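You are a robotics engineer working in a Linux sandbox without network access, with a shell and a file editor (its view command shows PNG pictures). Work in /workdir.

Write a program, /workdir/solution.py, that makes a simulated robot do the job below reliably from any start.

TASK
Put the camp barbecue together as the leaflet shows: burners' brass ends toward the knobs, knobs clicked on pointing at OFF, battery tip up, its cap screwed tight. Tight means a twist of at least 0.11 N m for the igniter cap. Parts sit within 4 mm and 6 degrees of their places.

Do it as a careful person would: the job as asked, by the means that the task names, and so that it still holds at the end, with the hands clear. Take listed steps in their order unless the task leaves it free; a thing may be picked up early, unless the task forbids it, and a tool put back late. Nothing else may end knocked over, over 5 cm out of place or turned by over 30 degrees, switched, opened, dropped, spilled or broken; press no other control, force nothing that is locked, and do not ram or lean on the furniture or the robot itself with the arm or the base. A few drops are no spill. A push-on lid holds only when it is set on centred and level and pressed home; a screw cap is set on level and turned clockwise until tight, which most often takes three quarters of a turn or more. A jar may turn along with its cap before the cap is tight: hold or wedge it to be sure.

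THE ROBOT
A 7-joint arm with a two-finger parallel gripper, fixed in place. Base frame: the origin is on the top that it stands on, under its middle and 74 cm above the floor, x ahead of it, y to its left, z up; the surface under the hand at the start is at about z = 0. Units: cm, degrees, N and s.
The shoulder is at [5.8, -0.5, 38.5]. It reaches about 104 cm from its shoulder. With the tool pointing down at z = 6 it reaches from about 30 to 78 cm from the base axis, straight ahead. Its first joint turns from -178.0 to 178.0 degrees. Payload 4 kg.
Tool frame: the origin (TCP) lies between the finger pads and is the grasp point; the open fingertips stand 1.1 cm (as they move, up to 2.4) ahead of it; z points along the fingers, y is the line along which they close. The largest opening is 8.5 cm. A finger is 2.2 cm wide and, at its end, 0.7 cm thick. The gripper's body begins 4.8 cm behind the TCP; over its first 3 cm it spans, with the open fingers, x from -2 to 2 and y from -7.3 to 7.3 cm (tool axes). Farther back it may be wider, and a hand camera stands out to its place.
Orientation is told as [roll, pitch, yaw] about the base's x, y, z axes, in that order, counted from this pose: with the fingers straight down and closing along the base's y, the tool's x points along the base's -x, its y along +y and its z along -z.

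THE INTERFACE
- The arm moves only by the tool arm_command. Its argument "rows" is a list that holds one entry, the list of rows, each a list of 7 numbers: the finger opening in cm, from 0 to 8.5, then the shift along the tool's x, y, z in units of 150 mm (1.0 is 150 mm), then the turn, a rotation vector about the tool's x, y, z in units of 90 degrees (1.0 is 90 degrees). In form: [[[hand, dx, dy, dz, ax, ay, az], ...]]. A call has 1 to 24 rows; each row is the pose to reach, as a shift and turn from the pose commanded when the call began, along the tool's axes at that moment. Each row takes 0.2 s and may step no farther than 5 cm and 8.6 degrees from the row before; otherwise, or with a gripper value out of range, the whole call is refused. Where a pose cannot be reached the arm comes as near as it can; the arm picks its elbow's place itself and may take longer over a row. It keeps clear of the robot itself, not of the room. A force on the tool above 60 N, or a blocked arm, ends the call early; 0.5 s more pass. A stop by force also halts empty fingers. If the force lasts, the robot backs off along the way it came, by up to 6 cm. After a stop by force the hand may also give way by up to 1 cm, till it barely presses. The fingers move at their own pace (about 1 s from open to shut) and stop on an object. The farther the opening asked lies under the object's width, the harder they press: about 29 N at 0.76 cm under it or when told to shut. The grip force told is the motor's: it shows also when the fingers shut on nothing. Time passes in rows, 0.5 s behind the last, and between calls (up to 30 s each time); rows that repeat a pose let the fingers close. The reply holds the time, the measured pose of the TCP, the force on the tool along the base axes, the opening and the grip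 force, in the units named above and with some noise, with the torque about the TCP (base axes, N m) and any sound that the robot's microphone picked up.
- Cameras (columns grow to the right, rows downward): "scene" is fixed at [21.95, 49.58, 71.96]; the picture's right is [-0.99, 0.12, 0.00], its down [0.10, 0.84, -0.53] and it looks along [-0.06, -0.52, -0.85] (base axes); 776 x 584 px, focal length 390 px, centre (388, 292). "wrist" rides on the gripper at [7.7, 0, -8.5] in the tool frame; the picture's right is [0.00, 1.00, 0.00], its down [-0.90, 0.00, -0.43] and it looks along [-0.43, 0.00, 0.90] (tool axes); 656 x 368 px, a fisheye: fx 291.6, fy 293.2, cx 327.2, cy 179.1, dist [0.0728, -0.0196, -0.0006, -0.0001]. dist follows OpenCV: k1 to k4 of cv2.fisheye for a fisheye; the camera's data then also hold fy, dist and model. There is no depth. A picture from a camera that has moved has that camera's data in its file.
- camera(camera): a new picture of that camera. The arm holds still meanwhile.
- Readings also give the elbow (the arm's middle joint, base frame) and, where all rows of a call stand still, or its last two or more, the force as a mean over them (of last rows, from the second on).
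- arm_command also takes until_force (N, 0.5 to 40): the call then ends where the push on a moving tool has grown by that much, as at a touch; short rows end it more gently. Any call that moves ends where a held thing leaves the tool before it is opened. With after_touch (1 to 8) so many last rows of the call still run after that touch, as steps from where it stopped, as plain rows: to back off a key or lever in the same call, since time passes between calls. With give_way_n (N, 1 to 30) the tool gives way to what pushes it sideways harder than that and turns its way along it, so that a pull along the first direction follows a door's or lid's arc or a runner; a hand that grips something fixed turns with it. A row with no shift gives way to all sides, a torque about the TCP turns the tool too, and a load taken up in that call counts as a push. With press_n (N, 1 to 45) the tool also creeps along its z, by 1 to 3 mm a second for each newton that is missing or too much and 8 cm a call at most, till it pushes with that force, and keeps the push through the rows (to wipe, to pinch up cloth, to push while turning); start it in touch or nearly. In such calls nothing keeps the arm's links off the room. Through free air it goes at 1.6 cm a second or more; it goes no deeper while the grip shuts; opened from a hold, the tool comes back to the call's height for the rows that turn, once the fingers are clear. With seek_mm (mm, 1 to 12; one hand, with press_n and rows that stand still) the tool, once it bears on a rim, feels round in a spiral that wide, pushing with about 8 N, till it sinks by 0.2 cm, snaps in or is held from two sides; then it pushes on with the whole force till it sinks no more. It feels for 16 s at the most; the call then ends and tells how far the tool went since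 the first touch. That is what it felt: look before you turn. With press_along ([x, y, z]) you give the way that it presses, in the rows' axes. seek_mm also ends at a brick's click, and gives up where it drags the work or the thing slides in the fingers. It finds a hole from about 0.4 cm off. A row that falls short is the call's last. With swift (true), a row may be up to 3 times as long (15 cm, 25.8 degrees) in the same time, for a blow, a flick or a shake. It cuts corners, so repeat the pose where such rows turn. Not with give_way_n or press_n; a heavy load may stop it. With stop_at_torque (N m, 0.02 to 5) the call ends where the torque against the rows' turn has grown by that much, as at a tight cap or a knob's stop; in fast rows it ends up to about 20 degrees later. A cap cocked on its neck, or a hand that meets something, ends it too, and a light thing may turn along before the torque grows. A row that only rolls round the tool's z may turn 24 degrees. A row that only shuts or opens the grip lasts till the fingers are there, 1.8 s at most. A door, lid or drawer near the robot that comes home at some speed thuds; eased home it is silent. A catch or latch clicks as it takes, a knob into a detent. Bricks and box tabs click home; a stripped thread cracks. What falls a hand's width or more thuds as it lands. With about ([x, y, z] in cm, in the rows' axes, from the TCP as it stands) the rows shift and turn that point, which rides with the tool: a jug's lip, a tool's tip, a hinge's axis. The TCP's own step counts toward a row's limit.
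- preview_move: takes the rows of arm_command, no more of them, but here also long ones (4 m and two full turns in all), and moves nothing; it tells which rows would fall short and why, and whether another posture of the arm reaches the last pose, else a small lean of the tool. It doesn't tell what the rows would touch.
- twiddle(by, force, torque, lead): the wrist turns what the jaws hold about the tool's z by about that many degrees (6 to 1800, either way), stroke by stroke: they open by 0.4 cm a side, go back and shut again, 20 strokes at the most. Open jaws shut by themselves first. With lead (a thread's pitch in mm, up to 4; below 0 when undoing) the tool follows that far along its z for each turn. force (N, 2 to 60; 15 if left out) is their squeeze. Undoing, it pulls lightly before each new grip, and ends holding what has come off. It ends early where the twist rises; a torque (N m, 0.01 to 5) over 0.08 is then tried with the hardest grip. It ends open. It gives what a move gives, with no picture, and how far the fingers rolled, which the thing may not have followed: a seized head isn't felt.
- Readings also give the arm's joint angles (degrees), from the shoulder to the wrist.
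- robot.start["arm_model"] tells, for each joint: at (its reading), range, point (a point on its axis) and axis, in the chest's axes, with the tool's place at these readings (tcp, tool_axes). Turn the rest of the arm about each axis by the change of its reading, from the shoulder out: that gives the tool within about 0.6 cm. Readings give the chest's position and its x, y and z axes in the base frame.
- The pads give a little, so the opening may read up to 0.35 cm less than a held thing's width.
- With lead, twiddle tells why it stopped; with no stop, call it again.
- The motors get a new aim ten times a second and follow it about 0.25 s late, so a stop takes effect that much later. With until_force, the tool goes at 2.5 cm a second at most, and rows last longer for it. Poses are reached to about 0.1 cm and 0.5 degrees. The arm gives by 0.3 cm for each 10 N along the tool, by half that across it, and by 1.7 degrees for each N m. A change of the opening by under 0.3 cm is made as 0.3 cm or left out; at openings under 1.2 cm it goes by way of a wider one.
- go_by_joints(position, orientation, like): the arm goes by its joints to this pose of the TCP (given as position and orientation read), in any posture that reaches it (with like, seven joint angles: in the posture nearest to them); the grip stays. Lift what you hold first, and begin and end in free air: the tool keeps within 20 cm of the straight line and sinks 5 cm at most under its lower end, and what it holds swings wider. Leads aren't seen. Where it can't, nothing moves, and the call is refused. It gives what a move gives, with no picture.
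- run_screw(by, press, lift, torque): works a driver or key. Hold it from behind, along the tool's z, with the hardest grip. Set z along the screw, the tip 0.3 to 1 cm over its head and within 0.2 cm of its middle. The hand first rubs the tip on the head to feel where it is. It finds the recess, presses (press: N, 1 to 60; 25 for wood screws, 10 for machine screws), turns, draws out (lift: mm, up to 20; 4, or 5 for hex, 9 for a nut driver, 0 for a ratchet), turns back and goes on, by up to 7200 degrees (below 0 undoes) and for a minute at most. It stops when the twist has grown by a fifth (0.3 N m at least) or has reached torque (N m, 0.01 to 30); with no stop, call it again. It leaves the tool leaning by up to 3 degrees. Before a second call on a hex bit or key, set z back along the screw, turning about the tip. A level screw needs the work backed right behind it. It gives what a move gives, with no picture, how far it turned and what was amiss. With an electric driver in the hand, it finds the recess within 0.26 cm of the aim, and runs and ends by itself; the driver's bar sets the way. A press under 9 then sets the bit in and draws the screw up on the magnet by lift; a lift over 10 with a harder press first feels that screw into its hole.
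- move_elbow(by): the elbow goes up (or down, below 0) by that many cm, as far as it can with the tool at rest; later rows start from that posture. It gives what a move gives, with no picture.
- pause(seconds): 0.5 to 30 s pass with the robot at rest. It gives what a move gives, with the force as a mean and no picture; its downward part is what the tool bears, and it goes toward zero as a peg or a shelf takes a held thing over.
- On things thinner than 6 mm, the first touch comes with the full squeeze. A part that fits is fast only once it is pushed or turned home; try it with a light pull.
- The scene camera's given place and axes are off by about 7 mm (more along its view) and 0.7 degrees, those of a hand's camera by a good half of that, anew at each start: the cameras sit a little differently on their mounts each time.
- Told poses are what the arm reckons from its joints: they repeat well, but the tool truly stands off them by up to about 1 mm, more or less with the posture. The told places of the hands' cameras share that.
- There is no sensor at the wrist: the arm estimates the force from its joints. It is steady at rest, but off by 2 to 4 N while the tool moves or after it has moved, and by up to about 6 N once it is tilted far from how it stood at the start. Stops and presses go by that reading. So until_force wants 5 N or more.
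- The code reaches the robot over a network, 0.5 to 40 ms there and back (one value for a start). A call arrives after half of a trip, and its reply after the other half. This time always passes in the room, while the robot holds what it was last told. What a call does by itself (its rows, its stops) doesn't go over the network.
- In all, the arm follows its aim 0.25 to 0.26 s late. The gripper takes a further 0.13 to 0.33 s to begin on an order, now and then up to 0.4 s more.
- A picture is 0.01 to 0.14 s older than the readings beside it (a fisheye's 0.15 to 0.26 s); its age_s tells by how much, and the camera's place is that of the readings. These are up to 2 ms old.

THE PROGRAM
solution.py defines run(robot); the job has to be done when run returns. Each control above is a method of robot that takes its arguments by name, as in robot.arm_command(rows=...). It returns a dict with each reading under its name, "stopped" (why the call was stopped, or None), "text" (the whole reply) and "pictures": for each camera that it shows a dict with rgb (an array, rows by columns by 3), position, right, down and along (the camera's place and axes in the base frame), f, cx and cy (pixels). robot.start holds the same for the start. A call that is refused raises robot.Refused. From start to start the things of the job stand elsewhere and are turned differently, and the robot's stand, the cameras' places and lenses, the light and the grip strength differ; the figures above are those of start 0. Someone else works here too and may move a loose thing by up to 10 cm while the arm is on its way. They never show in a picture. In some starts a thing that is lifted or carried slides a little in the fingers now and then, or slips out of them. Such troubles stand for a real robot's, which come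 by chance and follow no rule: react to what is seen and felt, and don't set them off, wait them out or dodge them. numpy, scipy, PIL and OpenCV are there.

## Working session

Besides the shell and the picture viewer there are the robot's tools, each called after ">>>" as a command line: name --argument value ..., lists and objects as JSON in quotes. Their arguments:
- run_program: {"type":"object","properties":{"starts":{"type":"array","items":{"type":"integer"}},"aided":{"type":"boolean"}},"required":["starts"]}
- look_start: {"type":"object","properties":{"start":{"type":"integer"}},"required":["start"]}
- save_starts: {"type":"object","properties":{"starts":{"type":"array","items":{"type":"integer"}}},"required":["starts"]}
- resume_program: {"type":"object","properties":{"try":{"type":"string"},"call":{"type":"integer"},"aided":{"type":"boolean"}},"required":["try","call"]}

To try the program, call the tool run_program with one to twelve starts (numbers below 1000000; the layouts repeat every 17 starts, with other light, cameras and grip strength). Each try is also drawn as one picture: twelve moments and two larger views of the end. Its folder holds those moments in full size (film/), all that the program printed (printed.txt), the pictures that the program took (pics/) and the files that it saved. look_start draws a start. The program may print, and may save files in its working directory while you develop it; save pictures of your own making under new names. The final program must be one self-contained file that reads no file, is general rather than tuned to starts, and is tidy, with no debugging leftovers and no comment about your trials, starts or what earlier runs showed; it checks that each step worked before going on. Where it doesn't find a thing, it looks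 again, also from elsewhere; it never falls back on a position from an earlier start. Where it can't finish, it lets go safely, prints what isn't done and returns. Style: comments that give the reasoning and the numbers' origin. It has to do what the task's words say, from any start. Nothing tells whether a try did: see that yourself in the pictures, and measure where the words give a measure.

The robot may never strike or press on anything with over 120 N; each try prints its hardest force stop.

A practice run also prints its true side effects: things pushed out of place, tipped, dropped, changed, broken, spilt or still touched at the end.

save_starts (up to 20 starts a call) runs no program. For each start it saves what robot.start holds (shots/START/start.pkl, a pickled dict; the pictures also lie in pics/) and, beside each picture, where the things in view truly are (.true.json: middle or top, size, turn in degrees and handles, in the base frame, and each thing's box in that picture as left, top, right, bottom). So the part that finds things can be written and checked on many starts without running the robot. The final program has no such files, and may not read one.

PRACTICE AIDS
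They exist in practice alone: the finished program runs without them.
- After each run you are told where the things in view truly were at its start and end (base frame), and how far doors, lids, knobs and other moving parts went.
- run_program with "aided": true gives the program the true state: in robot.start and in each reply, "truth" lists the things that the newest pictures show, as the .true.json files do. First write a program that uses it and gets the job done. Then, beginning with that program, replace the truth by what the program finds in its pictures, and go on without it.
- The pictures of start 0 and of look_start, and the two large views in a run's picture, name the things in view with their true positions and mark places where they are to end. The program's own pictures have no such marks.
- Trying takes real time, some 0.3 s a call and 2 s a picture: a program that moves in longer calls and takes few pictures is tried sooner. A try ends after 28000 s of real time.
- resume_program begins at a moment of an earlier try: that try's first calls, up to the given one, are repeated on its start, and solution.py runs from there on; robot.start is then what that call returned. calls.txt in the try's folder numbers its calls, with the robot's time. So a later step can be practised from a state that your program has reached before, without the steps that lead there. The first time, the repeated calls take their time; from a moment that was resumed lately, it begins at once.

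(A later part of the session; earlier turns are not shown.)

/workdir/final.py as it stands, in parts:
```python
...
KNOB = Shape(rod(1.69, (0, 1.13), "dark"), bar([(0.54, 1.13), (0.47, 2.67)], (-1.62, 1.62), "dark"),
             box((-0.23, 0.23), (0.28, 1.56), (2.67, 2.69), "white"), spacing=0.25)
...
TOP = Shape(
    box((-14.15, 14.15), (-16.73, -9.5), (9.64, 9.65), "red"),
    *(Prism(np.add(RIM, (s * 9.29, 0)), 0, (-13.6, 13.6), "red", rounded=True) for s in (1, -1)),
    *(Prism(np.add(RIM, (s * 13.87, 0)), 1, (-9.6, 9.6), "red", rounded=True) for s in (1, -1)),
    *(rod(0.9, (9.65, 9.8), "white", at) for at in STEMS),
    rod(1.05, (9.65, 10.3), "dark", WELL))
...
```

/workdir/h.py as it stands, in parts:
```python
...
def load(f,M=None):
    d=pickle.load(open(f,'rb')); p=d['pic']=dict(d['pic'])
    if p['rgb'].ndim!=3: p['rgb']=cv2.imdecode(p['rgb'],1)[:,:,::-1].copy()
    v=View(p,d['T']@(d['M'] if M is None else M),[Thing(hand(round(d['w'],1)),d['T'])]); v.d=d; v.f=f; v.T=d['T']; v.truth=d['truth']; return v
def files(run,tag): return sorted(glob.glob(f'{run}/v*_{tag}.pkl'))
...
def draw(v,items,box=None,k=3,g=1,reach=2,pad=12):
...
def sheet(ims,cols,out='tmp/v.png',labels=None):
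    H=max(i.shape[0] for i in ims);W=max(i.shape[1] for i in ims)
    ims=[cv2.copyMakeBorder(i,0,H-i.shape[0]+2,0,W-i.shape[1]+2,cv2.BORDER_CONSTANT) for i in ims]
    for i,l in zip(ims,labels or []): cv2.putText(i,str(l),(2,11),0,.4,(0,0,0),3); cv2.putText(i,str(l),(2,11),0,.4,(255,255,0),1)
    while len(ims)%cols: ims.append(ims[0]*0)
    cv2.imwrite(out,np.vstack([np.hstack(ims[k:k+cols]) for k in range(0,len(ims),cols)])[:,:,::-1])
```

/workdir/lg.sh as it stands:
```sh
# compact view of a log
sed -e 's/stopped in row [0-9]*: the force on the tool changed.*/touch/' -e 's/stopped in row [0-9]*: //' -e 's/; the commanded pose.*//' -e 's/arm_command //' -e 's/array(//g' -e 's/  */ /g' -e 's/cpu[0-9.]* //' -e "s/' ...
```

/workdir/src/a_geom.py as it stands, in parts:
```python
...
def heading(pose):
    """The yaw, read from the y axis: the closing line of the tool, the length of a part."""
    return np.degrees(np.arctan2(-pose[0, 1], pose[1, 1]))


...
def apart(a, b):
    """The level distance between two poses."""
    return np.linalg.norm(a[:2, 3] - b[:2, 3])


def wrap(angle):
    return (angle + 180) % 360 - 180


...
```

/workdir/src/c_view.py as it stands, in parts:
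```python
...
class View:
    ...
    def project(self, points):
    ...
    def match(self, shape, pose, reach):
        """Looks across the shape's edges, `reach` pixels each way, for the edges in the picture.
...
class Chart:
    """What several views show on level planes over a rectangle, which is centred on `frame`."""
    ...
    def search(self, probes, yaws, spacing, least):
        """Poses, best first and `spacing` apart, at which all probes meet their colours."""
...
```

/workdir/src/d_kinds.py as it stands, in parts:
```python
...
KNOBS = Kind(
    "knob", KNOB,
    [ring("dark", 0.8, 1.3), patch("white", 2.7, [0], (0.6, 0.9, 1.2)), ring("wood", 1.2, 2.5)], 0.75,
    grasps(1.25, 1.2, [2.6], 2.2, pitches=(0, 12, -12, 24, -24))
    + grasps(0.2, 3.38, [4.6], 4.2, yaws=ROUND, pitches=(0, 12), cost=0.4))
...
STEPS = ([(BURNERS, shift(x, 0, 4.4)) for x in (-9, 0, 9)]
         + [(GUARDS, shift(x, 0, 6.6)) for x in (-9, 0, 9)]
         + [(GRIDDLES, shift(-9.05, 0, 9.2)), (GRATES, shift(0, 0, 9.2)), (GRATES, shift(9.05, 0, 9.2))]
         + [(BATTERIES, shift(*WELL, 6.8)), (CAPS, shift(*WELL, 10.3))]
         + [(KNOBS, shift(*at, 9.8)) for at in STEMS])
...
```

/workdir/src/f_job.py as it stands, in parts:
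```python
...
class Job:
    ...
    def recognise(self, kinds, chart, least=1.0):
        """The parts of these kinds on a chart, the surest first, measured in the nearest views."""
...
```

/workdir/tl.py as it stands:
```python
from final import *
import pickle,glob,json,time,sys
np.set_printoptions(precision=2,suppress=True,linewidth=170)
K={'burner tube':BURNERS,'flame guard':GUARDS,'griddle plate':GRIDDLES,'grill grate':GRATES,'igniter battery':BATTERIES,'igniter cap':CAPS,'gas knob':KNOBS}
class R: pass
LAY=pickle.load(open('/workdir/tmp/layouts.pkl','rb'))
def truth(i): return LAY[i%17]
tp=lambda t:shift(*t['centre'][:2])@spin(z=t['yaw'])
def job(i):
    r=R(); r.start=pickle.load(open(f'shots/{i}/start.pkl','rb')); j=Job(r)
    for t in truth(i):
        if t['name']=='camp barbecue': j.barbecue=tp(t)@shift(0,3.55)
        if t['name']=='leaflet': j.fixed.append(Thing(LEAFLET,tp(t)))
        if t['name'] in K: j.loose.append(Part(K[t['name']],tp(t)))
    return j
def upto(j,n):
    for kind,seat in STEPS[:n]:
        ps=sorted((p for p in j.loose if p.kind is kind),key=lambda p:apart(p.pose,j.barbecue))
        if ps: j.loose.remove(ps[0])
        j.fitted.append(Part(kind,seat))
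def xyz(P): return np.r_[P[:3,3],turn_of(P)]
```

```bash
cd /workdir; sh lg.sh runs/026_start114 220 | grep -v "fit recog" | awk '/===== 7/{p=1} p' | head -22; awk '$1>=278 && $1<=304' runs/026_start114/err.txt | cut -c1-150; sed -n 298,301p runs/026_start114/calls.txt | cut -c1-300
```

```text
 install #276 t424 ===== 7
 plan #276 t424 ('grate', [-35.6, -13.2, 178.4]), 'w4.64 at[0. 0.] yaw90 tilt0', [ 0. , 0. , 9.2, 0. , 0. , 180. ]))
 plan #280 t431 ('grate', [-35.6, -13.3, 178.4]), 'w4.64 at[0. 0.] yaw90 tilt0', [ 0. , 0. , 9.2, 0. , 0. , 180. ]))
 descend #287 t440 0.25 [-1.5, 0.6, 4.6]
!! SETBACK take 288 the fingers did not close on the grate [ 73.81 -22.07 2.4 ] 0.0
 withdraw #292 t447 cpu0.0
!! SETBACK measure_barbecue 294 the arm fell short of its aim [ 73.48 -21.98 27.97] 1.28
 withdraw #298 t453 cpu0.0
!! SETBACK measure_barbecue 300 the arm fell short of its aim [41.88 -2.65 27.86] 2.08
 withdraw #304 t462 cpu0.0
 fit measure_barbecue [ 0.33 0.24 0.54 -0.02 0.09 0. 0.18 -0.02 0.4 ] 0.5
 measure_barbecue #320 t485 [ 38.66 -7.47 0. 0. 0. 136.54] [ 0.26 0.5 -0.18 0.09 -0.05 -0.31]
 TRUTH er tube[0. 0.1 5.2]y0t0 er tube[-9. 0. 5.2]y0t0 e guard[-9. -0. 7.7]y0t0 e guard[-0. 0.1 7.7]y0t0 e guard[ 8.9 -0. 7.7]y-180t0 e plate[-9.1 -0. 10.3]y179t0
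 survey #342 t512 grate[-27.6 -15.5 -0.6] grate[-52.2 -5.3 144.8] knob[ -6.9 -20.7 13.1] knob[ 6.1 -22. -91. ] knob[-14.8 -20.9 -21.9] ignit[ 0.3 -24.1 0. ] batte[15.8 12.9 -0. ] [-42.1 21.3 6. ]
 plan #342 t512 ('grate', [-27.6, -15.5, -0.6]), 'w4.64 at[0. 0.] yaw90 tilt0', [0. , 0. , 9.2, 0. , 0. , 0. ]))
 plan #345 t518 ('grate', [-27.5, -15.5, -0.6]), 'w4.64 at[0. 0.] yaw90 tilt0', [0. , 0. , 9.2, 0. , 0. , 0. ]))
 descend #352 t526 0.1 [-0.8, 1.2, 1.8]
 truth v53 grill grate [ 0.04 -0.04 0.01] tilt 0
 fit measure_held [-0.01 -0.02 -0.03 -0.04 0.43 0.06] 0.66
 take #357 t532 4.64 25.7
 truth v54 grill grate [0.01 0.01 0.1 ] tilt 0
 fit measure_held [0. 0. 0. 0.02 0.01 0.01] 0.32
278 follow travel [ 31.5 -11.3  -6.7] err [-0.05 -0.03 -0.16] [ 0.4  0.  -0.1] [ -13   74   28   27  -27   82 -109] 430.2 
278 raise_elbow inspect [0. 0. 0.] err [-0.05 -0.03 -0.16] [ 0.4  0.  -0.1] [ -13   74   28   27  -27   82 -109] 430.2 
279 rest look [0. 0. 0.] err [-0.04 -0.01 -0.12] [0.4 0.  0. ] [ -13   74   28   27  -27   82 -109] 431.2 
281 grip take [0. 0. 0.] err [-0.04 -0.01 -0.14] [0.4 0.  0. ] [ -13   74   28   27  -27   82 -109] 432.8 
282 follow travel [ 0.   0.  -8.5] err [-0.03  0.12 -0.15] [0.5 0.4 0.1] [ -13   80   27   28  -28   75 -109] 434.6 
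283 follow settle [0. 0. 0.] err [-0.03  0.09 -0.16] [0.4 0.3 0.1] [ -13   80   27   28  -28   75 -109] 435.3 
284 rest settle [0. 0. 0.] err [-0.02  0.09 -0.14] [0.4 0.3 0.1] [ -13   80   27   28  -28   75 -109] 436.3 
285 follow settle [ 0.  -0.1  0.1] err [ 0.01 -0.01 -0.02] [-0.1 -0.1  0.1] [ -12   80   27   30  -28   74 -109] 437.0 
286 follow descend [ 0.  -0.  -3.5] err [ 0.02 -0.08  0.25] [-0.1 -0.1  0.1] [ -13   83   27   28  -28   72 -109] 439.2 
287 follow descend [-0. -0.  0.] err [ 0.02 -0.08  0.25] [ 0.1 -0.1  0.1] [ -13   83   27   28  -28   72 -109] 439.9 
288 grip take [0. 0. 0.] err [0.03 0.02 0.1 ] [-0.1 -0.1  0.2] [ -13   83   27   28  -28   72 -109] 441.6 
289 rest withdraw [0. 0. 0.] err [0.03 0.02 0.1 ] [-0.1 -0.1  0.2] [ -13   83   27   28  -28   72 -109] 442.6 
290 grip let_go [0. 0. 0.] err [ 0.09 -0.11  0.13] [-0.1 -0.1  0.2] [ -13   83   27   28  -28   72 -109] 444.0 
291 follow let_go [-0.  -0.   3.5] err [ 0.03 -0.02 -0.05] [-0.1 -0.1  0.2] [ -12   80   27   29  -28   74 -109] 445.3 
292 follow withdraw [ 0.   0.  16.2] err [-0.08 -0.    0.07] [-0.1 -0.1  0.1] [ -14   71   27   19  -26   92 -112] 446.8 
295 rest withdraw [0. 0. 0.] err [-0.01 -0.01 -0.03] [0. 0. 0.] [ -17   73   32    2  -32  105 -116] 450.2 
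296 grip let_go [0. 0. 0.] err [-0.01 -0.01 -0.03] [0. 0. 0.] [ -17   73   32    2  -32  105 -116] 451.1 
297 follow let_go [-0.   0.   3.5] err [-0.17  0.06 -1.88] [-0.1 -0.6 -0. ] [ -17   71   36    2  -36  106 -116] 452.6 
298 follow withdraw [-0. -0.  0.] err [-0.17  0.06 -1.9 ] [-0.1 -0.4 -0. ] [ -17   71   36    2  -36  106 -116] 453.4 
301 rest withdraw [0. 0. 0.] err [ 0.04 -0.02  0.  ] [-0.1  0.1 -0. ] [  27   18   40  115  -15   52 -111] 458.9 
302 grip let_go [0. 0. 0.] err [ 0.04 -0.03  0.  ] [-0.1  0.1 -0. ] [  27   18   40  115  -15   52 -111] 460.0 
303 follow let_go [-0.  -0.   3.5] err [-0.   -0.03  0.  ] [ 0.  0. -0.] [  29   15   42  112  -12   57 -114] 461.3 
304 follow withdraw [ 0. -0. -0.] err [-0.   -0.04  0.  ] [-0.1  0.1 -0. ] [  29   15   42  112  -12   58 -114] 462.0 
298 453.4 s arm_command
299 453.4 s camera
300 457.8 s arm_command
301 458.9 s pause
```

```bash
cd /workdir; cat > tmp/a.py <<'E'
import sys; sys.path.insert(0,'/workdir')
from h import *
ims=[]
for f in files('runs/026_start105','inspect')[2:5]:
    v=load(f); t=[t for t in v.truth if t['name']=='burner tube' and t['centre'][2]<3][0]
    p=v.project(np.array(t['centre'])).astype(int); print(f,t['tilt'],p)
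    x0,y0=np.clip(p-[110,110],0,None)
    ims.append(cv2.resize(v.picture['rgb'][y0:y0+220,x0:x0+220],None,fx=2.2,fy=2.2,interpolation=cv2.INTER_CUBIC))
sheet(ims,3)
E
python tmp/a.py
```

```text
runs/026_start105/v020_inspect.pkl 0 [324 120]
runs/026_start105/v033_inspect.pkl 90 [324 147]
runs/026_start105/v048_inspect.pkl 90 [321 147]
```

View /workdir/tmp/v.png

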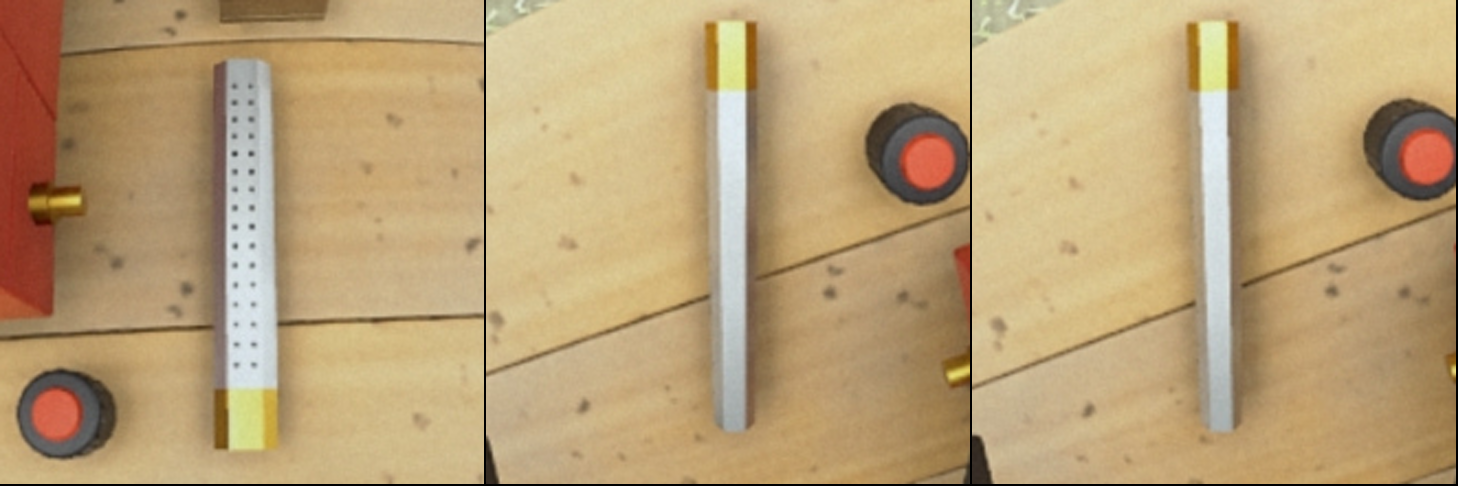

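```bash
cd /workdir; grep -h "fit measure_barbecue" runs/026_start105/log.txt; grep -h "  measure_barbecue" runs/026_start105/log.txt;  grep -h "fit measure_barbecue" runs/026_*/log.txt | awk '{print $NF}' | tr '\n' ' '; cat > tmp/a.py <<'E'
import sys; sys.path.insert(0,'/workdir')
from h import *
fs=files('runs/026_start105','measure_barbecue')[8:12]
ims=[]
for f in fs:
    v=load(f); ims.append(draw(v,[(TOP,v.d['B'])],box=(0,0,656,368),k=1)); print(f,xyz(v.d['B']))
sheet(ims,2)
E
python tmp/a.py
```

```text
     fit measure_barbecue [ 0.02 -0.19 -1.74  0.15 -0.18  0.96 -0.12  0.04  0.37] 0.47
     fit measure_barbecue [-0.15  0.15 -0.06  0.17  0.02  0.02  0.   -0.38  0.18] 0.46
     fit measure_barbecue [-0.26  0.35  1.24 -0.34 -0.17 -1.44 -0.58  0.31  1.06] 0.1
     fit measure_barbecue [-0.25  0.14  2.58 -0.2  -0.01  0.   -0.03  0.44 -0.5 ] 0.49
     fit measure_barbecue [-1.19 -0.    4.41  0.17 -0.93 -0.5  -2.23 -0.58  0.49] 0.06
  measure_barbecue #16 t25 cpu0.6 [ 44.66  -0.68   0.     0.     0.   134.26] [ 0.15 -0.18  0.96 -0.12  0.04  0.37]
  measure_barbecue #138 t198 cpu0.5 [ 44.62  -0.66   0.     0.     0.   133.94] [ 0.32 -0.16  0.98 -0.11 -0.33  0.54]
  measure_barbecue #214 t314 cpu0.5 [ 44.67  -0.7    0.     0.     0.   134.58] [ 0.13 -0.17  0.98 -0.14  0.1   0.05]
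0.5 0.49 0.47 0.46 0.1 0.49 0.06 0.52 0.49 0.42 0.42 0.49 0.51 0.5 0.47 0.48 0.46 0.46 0.46 0.51 0.51 0.5 0.46 0.45 0.47 0.45 0.49 0.49 0.49 0.48 0.48 0.48 runs/026_start105/v034_measure_barbecue.pkl [  46.    5.    0.   -0.   -0. -138.]
runs/026_start105/v035_measure_barbecue.pkl [  47.3     2.81    0.     -0.     -0.   -136.  ]
runs/026_start105/v036_measure_barbecue.pkl [  46.86   -2.49    0.     -0.     -0.   -136.  ]
runs/026_start105/v037_measure_barbecue.pkl [  50.08   -0.07    0.     -0.     -0.   -136.  ]
```

View /workdir/tmp/v.png

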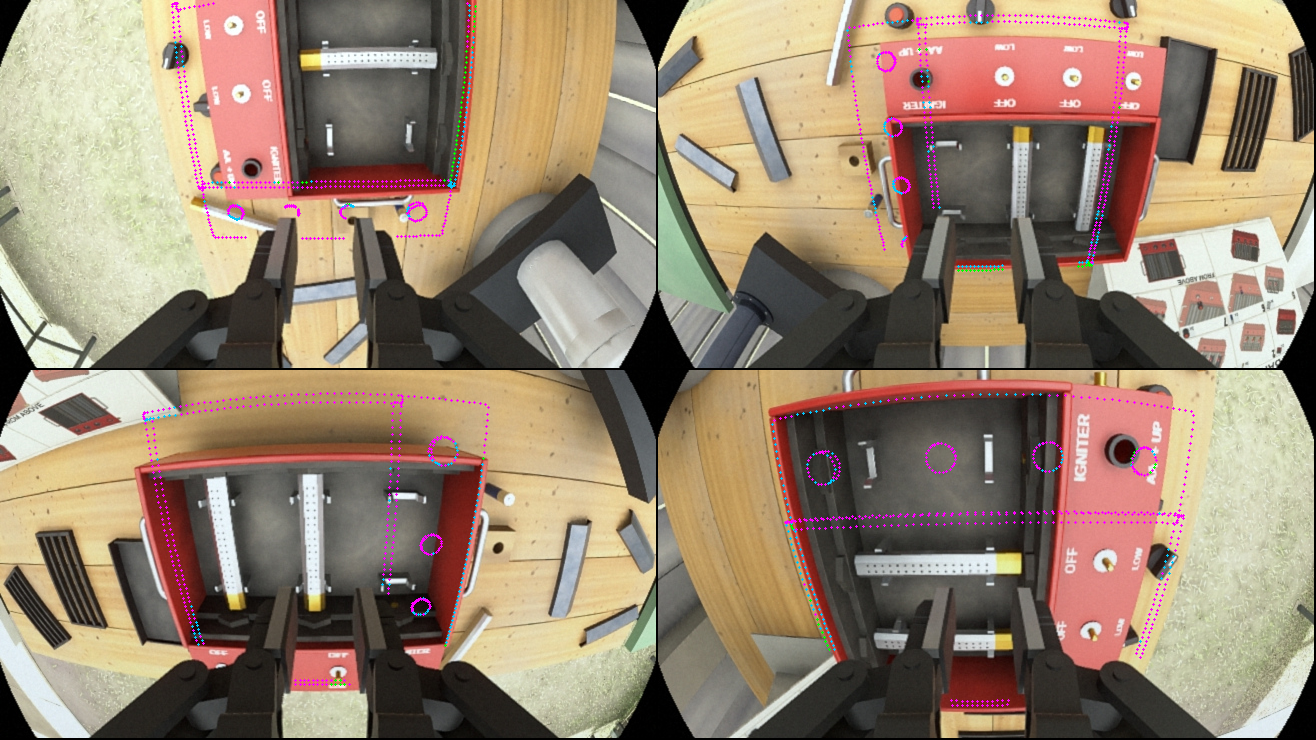

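```bash
cd /workdir; cat > tmp/a.py <<'E'
import sys; sys.path.insert(0,'/workdir')
from h import *
out=[]
for r in sorted(glob.glob('runs/026_*')):
  for f in files(r,'inspect'):
    d=pickle.load(open(f,'rb'))
    if d['step']<11: continue
    v=load(f); j=job(0); j.fixed=[]; j.barbecue=d['B']
    t=min([t for t in v.truth if t['name']=='gas knob' and t['centre'][2]<3],key=lambda t:np.linalg.norm(v.project(np.array(t['centre']))-[328,180]))
    P=tp(t); ch=Chart([v],P,(6.4,6.4),.25)
    s=[p for p in j.recognise([KNOBS],ch,.5) if apart(p.pose,P)<1.5]
    if s: out.append((round(wrap(heading(s[0].pose)-t['yaw']),1)))
print(out)
ims=[]
for r,st in (('111',13),('114',13),('118',13)):
  for tag in ('take','lower','check_seat'):
    f=[f for f in files('runs/026_start'+r,tag) if pickle.load(open(f,'rb'))['step']==st][-1]
    v=load(f); P=v.T@v.d['held'][1] if v.d['held'] else v.d['B']@STEPS[st][1]
    ims.append(draw(v,[(KNOB,P)],k=3 if tag!='check_seat' else 4,g=.6,pad=10))
sheet(ims,5)
E
python tmp/a.py; for r in runs/026_*; do grep -B1 "fit check_seat" $r/log.txt | tail -8 | grep -A1 "gas knob" | grep -v '^--' | sed 's/  */ /g' | paste - - ; done | cut -c1-130 | tail -22
```

```text
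[np.float64(0.7), np.float64(-0.5), np.float64(1.1), np.float64(-1.7), np.float64(1.6), np.float64(1.6), np.float64(2.1), np.float64(1.5), np.float64(0.2), np.float64(0.8), np.float64(1.0), np.float64(-0.4), np.float64(3.0), np.float64(0.5), np.float64(1.3), np.float64(1.3), np.float64(1.3), np.float64(1.7), np.float64(2.8), np.float64(1.3), np.float64(2.4), np.float64(-0.6), np.float64(-2.1), np.float64(2.2), np.float64(2.6), np.float64(1.2), np.float64(3.0), np.float64(1.1), np.float64(-0.7), np.float64(-1.4), np.float64(-1.0)]
 truth v70 gas knob [-0.06 0.04 0. -0.13] tilt 0	 fit check_seat [-0. 0.06 -0. 0.1 -0.16 0.55] 0.39
 truth v73 gas knob [-0.01 -0.07 0. 0.25] tilt 0	 fit check_seat [ 0.01 -0.02 -0.01 0.33 0.42 -1.09] 0.44
 truth v78 gas knob [ 0.06 -0.08 0. 0.25] tilt 0	 fit check_seat [-0. 0.01 0. 0.25 0.11 -0.19] 0.43
 truth v124 gas knob [ 0.12 -0.05 0. -0.55] tilt 0	 fit check_seat [-0. 0.09 0.02 -0.06 -0.01 -0.15] 0.43
 truth v67 gas knob [-0. 0.04 0. 0.06] tilt 0	 fit check_seat [-0.01 0.05 -0.02 0.08 0.08 -0.23] 0.45
 truth v71 gas knob [ 0.01 -0.01 0. 0.06] tilt 0	 fit check_seat [-0.01 0.02 -0.03 -0.02 0.26 -0.62] 0.42
 truth v75 gas knob [ 0.02 -0.05 0. 0.06] tilt 0	 fit check_seat [ 0.01 -0.04 -0.03 0.1 0.17 -0.47] 0.4
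 truth v94 gas knob [-0.04 -0.01 0. -0.1 ] tilt 0	 fit check_seat [ 0. 0.02 0.01 0.12 -0.3 0.5 ] 0.43
 truth v98 gas knob [-0.03 0.03 0. -0.1 ] tilt 0	 fit check_seat [ 0. 0. 0.03 0.24 -0.35 0.2 ] 0.43
 truth v102 gas knob [-0.01 0.08 0. -6.1 ] tilt 0	 fit check_seat [ 0.03 0.01 -0. 0.25 0.21 -0.61] 0.43
 truth v67 gas knob [0.07 0.14 0. 0.19] tilt 0	 fit check_seat [ 0. 0.06 -0.01 -0.01 -0.44 0.54] 0.47
 truth v72 gas knob [0.01 0.09 0. 0.19] tilt 0	 fit check_seat [ 0.04 0. -0. 0.1 -0.25 -0.15] 0.45
 truth v76 gas knob [0.01 0.11 0. 0.19] tilt 0	 fit check_seat [ 0.03 0.02 0.01 0.18 0.26 -0.89] 0.47
 truth v78 gas knob [0.06 0.03 0. 0.46] tilt 0	 fit check_seat [ 0.05 0.03 0. 0.03 0.18 -0.12] 0.43
 truth v82 gas knob [ 0.07 -0.01 0. -0.54] tilt 0	 fit check_seat [ 0.03 0.02 -0. 0.29 0.19 -0.47] 0.43
 truth v87 gas knob [ 0. 0.03 0. -3.54] tilt 0	 fit check_seat [ 0.08 -0. 0.01 0.23 0.11 -0.33] 0.43
 truth v80 gas knob [-0.05 -0. 0. 0.04] tilt 0	 fit check_seat [-0.01 0.08 -0. 0.17 -0.03 0.06] 0.41
 truth v85 gas knob [-0.04 0.03 0. 0.04] tilt 0	 fit check_seat [-0.01 0.08 -0.01 0.02 -0.3 0.67] 0.42
 truth v90 gas knob [-0.04 -0.08 0. 0.04] tilt 0	 fit check_seat [-0.01 -0.02 0.03 0.01 0.2 -0.44] 0.57
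 truth v119 gas knob [ 0.15 -0.08 0. -0.08] tilt 0	 fit check_seat [ 0.06 -0.09 -0.05 0.1 -0.05 0.12] 0.41
 truth v123 gas knob [ 0.16 -0.03 0. -0.08] tilt 0	 fit check_seat [ 0.25 -0.03 0.03 -0.16 0.39 0.33] 0.48
 truth v131 gas knob [ 0.24 0.09 0. -3.08] tilt 0	 fit check_seat [ 0.01 0.1 0.01 -0.03 0.25 -0.25] 0.38
```

View /workdir/tmp/v.png

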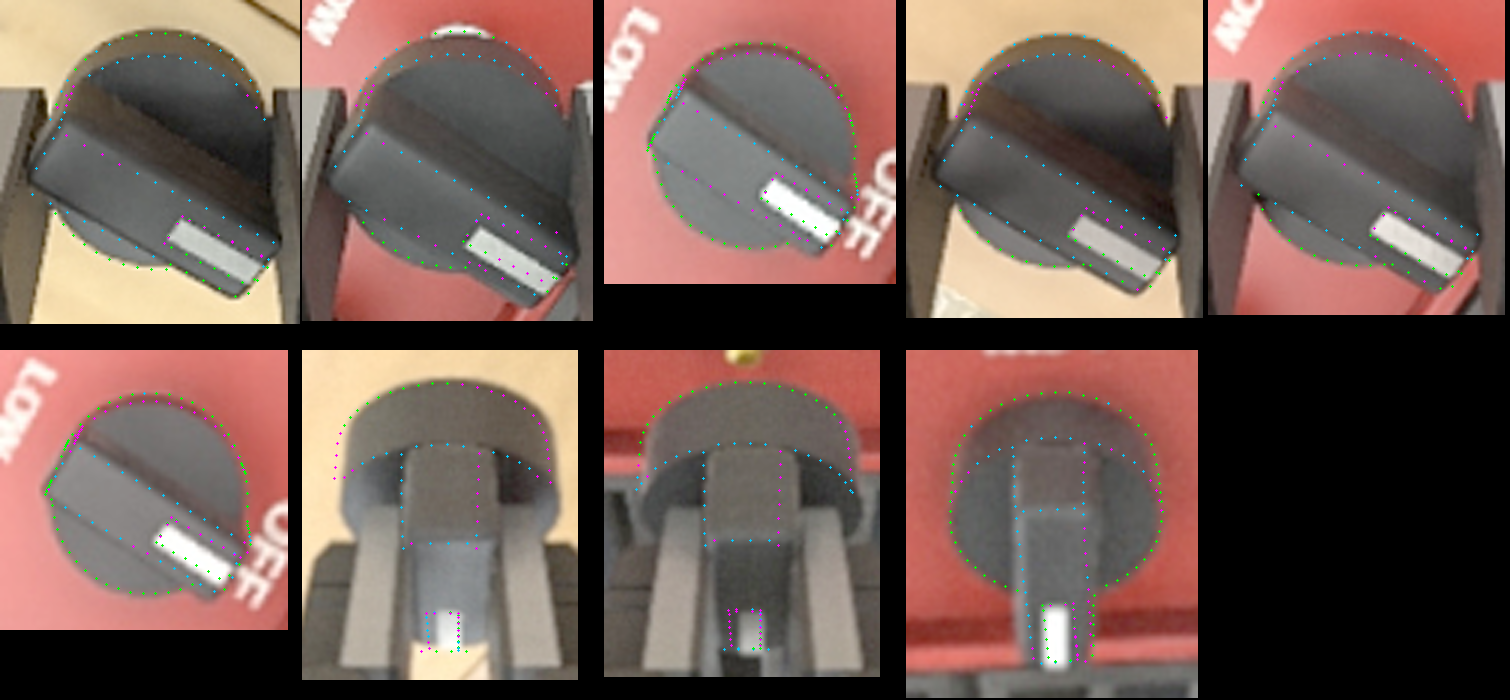

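```bash
cd /workdir; cat > tmp/seat.py <<'E'
import sys,re; sys.path.insert(0,'/workdir')
from h import *
D=collections.defaultdict(list)
for r in sorted(glob.glob(sys.argv[1])):
    L=open(r+'/log.txt').read().split('\n')
    for a,b in zip(L,L[1:]):
        if 'fit check_seat' in b and 'truth' in a:
            m=re.match(r'\s+truth v\d+ (.*?) \[(.*?)\] tilt (\d+)',a); t=np.array(m[2].split(),float); t[3]=(t[3]+90)%180-90
            n=re.search(r'\[(.*?)\] (\S+)',b); D[m[1]].append(np.r_[t,int(m[3]),np.array(n[1].split(),float),float(n[2])])
for k,v in D.items():
    v=np.array(v); print(k,len(v),'truth max',np.abs(v[:,:5]).max(0),'fit max',np.abs(v[:,5:11]).max(0),'share',np.percentile(v[:,11],[0,10,50]))
E
python tmp/seat.py 'runs/026_*'
```

```text
burner tube 35 truth max [0.14 0.17 0.   1.02 0.  ] fit max [0.22 0.14 0.08 0.26 0.21 2.03] share [0.16 0.28 0.36]
flame guard 33 truth max [0.15 0.2  0.   1.02 0.  ] fit max [0.19 0.11 0.05 0.16 0.24 0.38] share [0.11 0.11 0.14]
griddle plate 11 truth max [0.16 0.16 0.   0.91 0.  ] fit max [0.18 0.11 0.1  1.03 0.37 0.4 ] share [0.28 0.33 0.39]
grill grate 20 truth max [0.22 0.18 0.   1.02 0.  ] fit max [0.16 0.14 0.04 0.53 0.38 0.39] share [0.19 0.21 0.22]
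igniter battery 9 truth max [ 0.2   0.2   0.   70.87  0.  ] fit max [0.15 0.19 0.04 0.25 0.19 0.  ] share [0.29 0.3  0.54]
igniter cap 9 truth max [ 0.2   0.2   0.6  87.81  0.  ] fit max [0.22 0.22 0.04 0.14 0.14 0.06] share [0.65 0.66 0.69]
gas knob 26 truth max [0.24 0.14 0.   6.1  0.  ] fit max [0.25 0.1  0.07 0.33 0.44 1.09] share [0.38 0.41 0.43]
```

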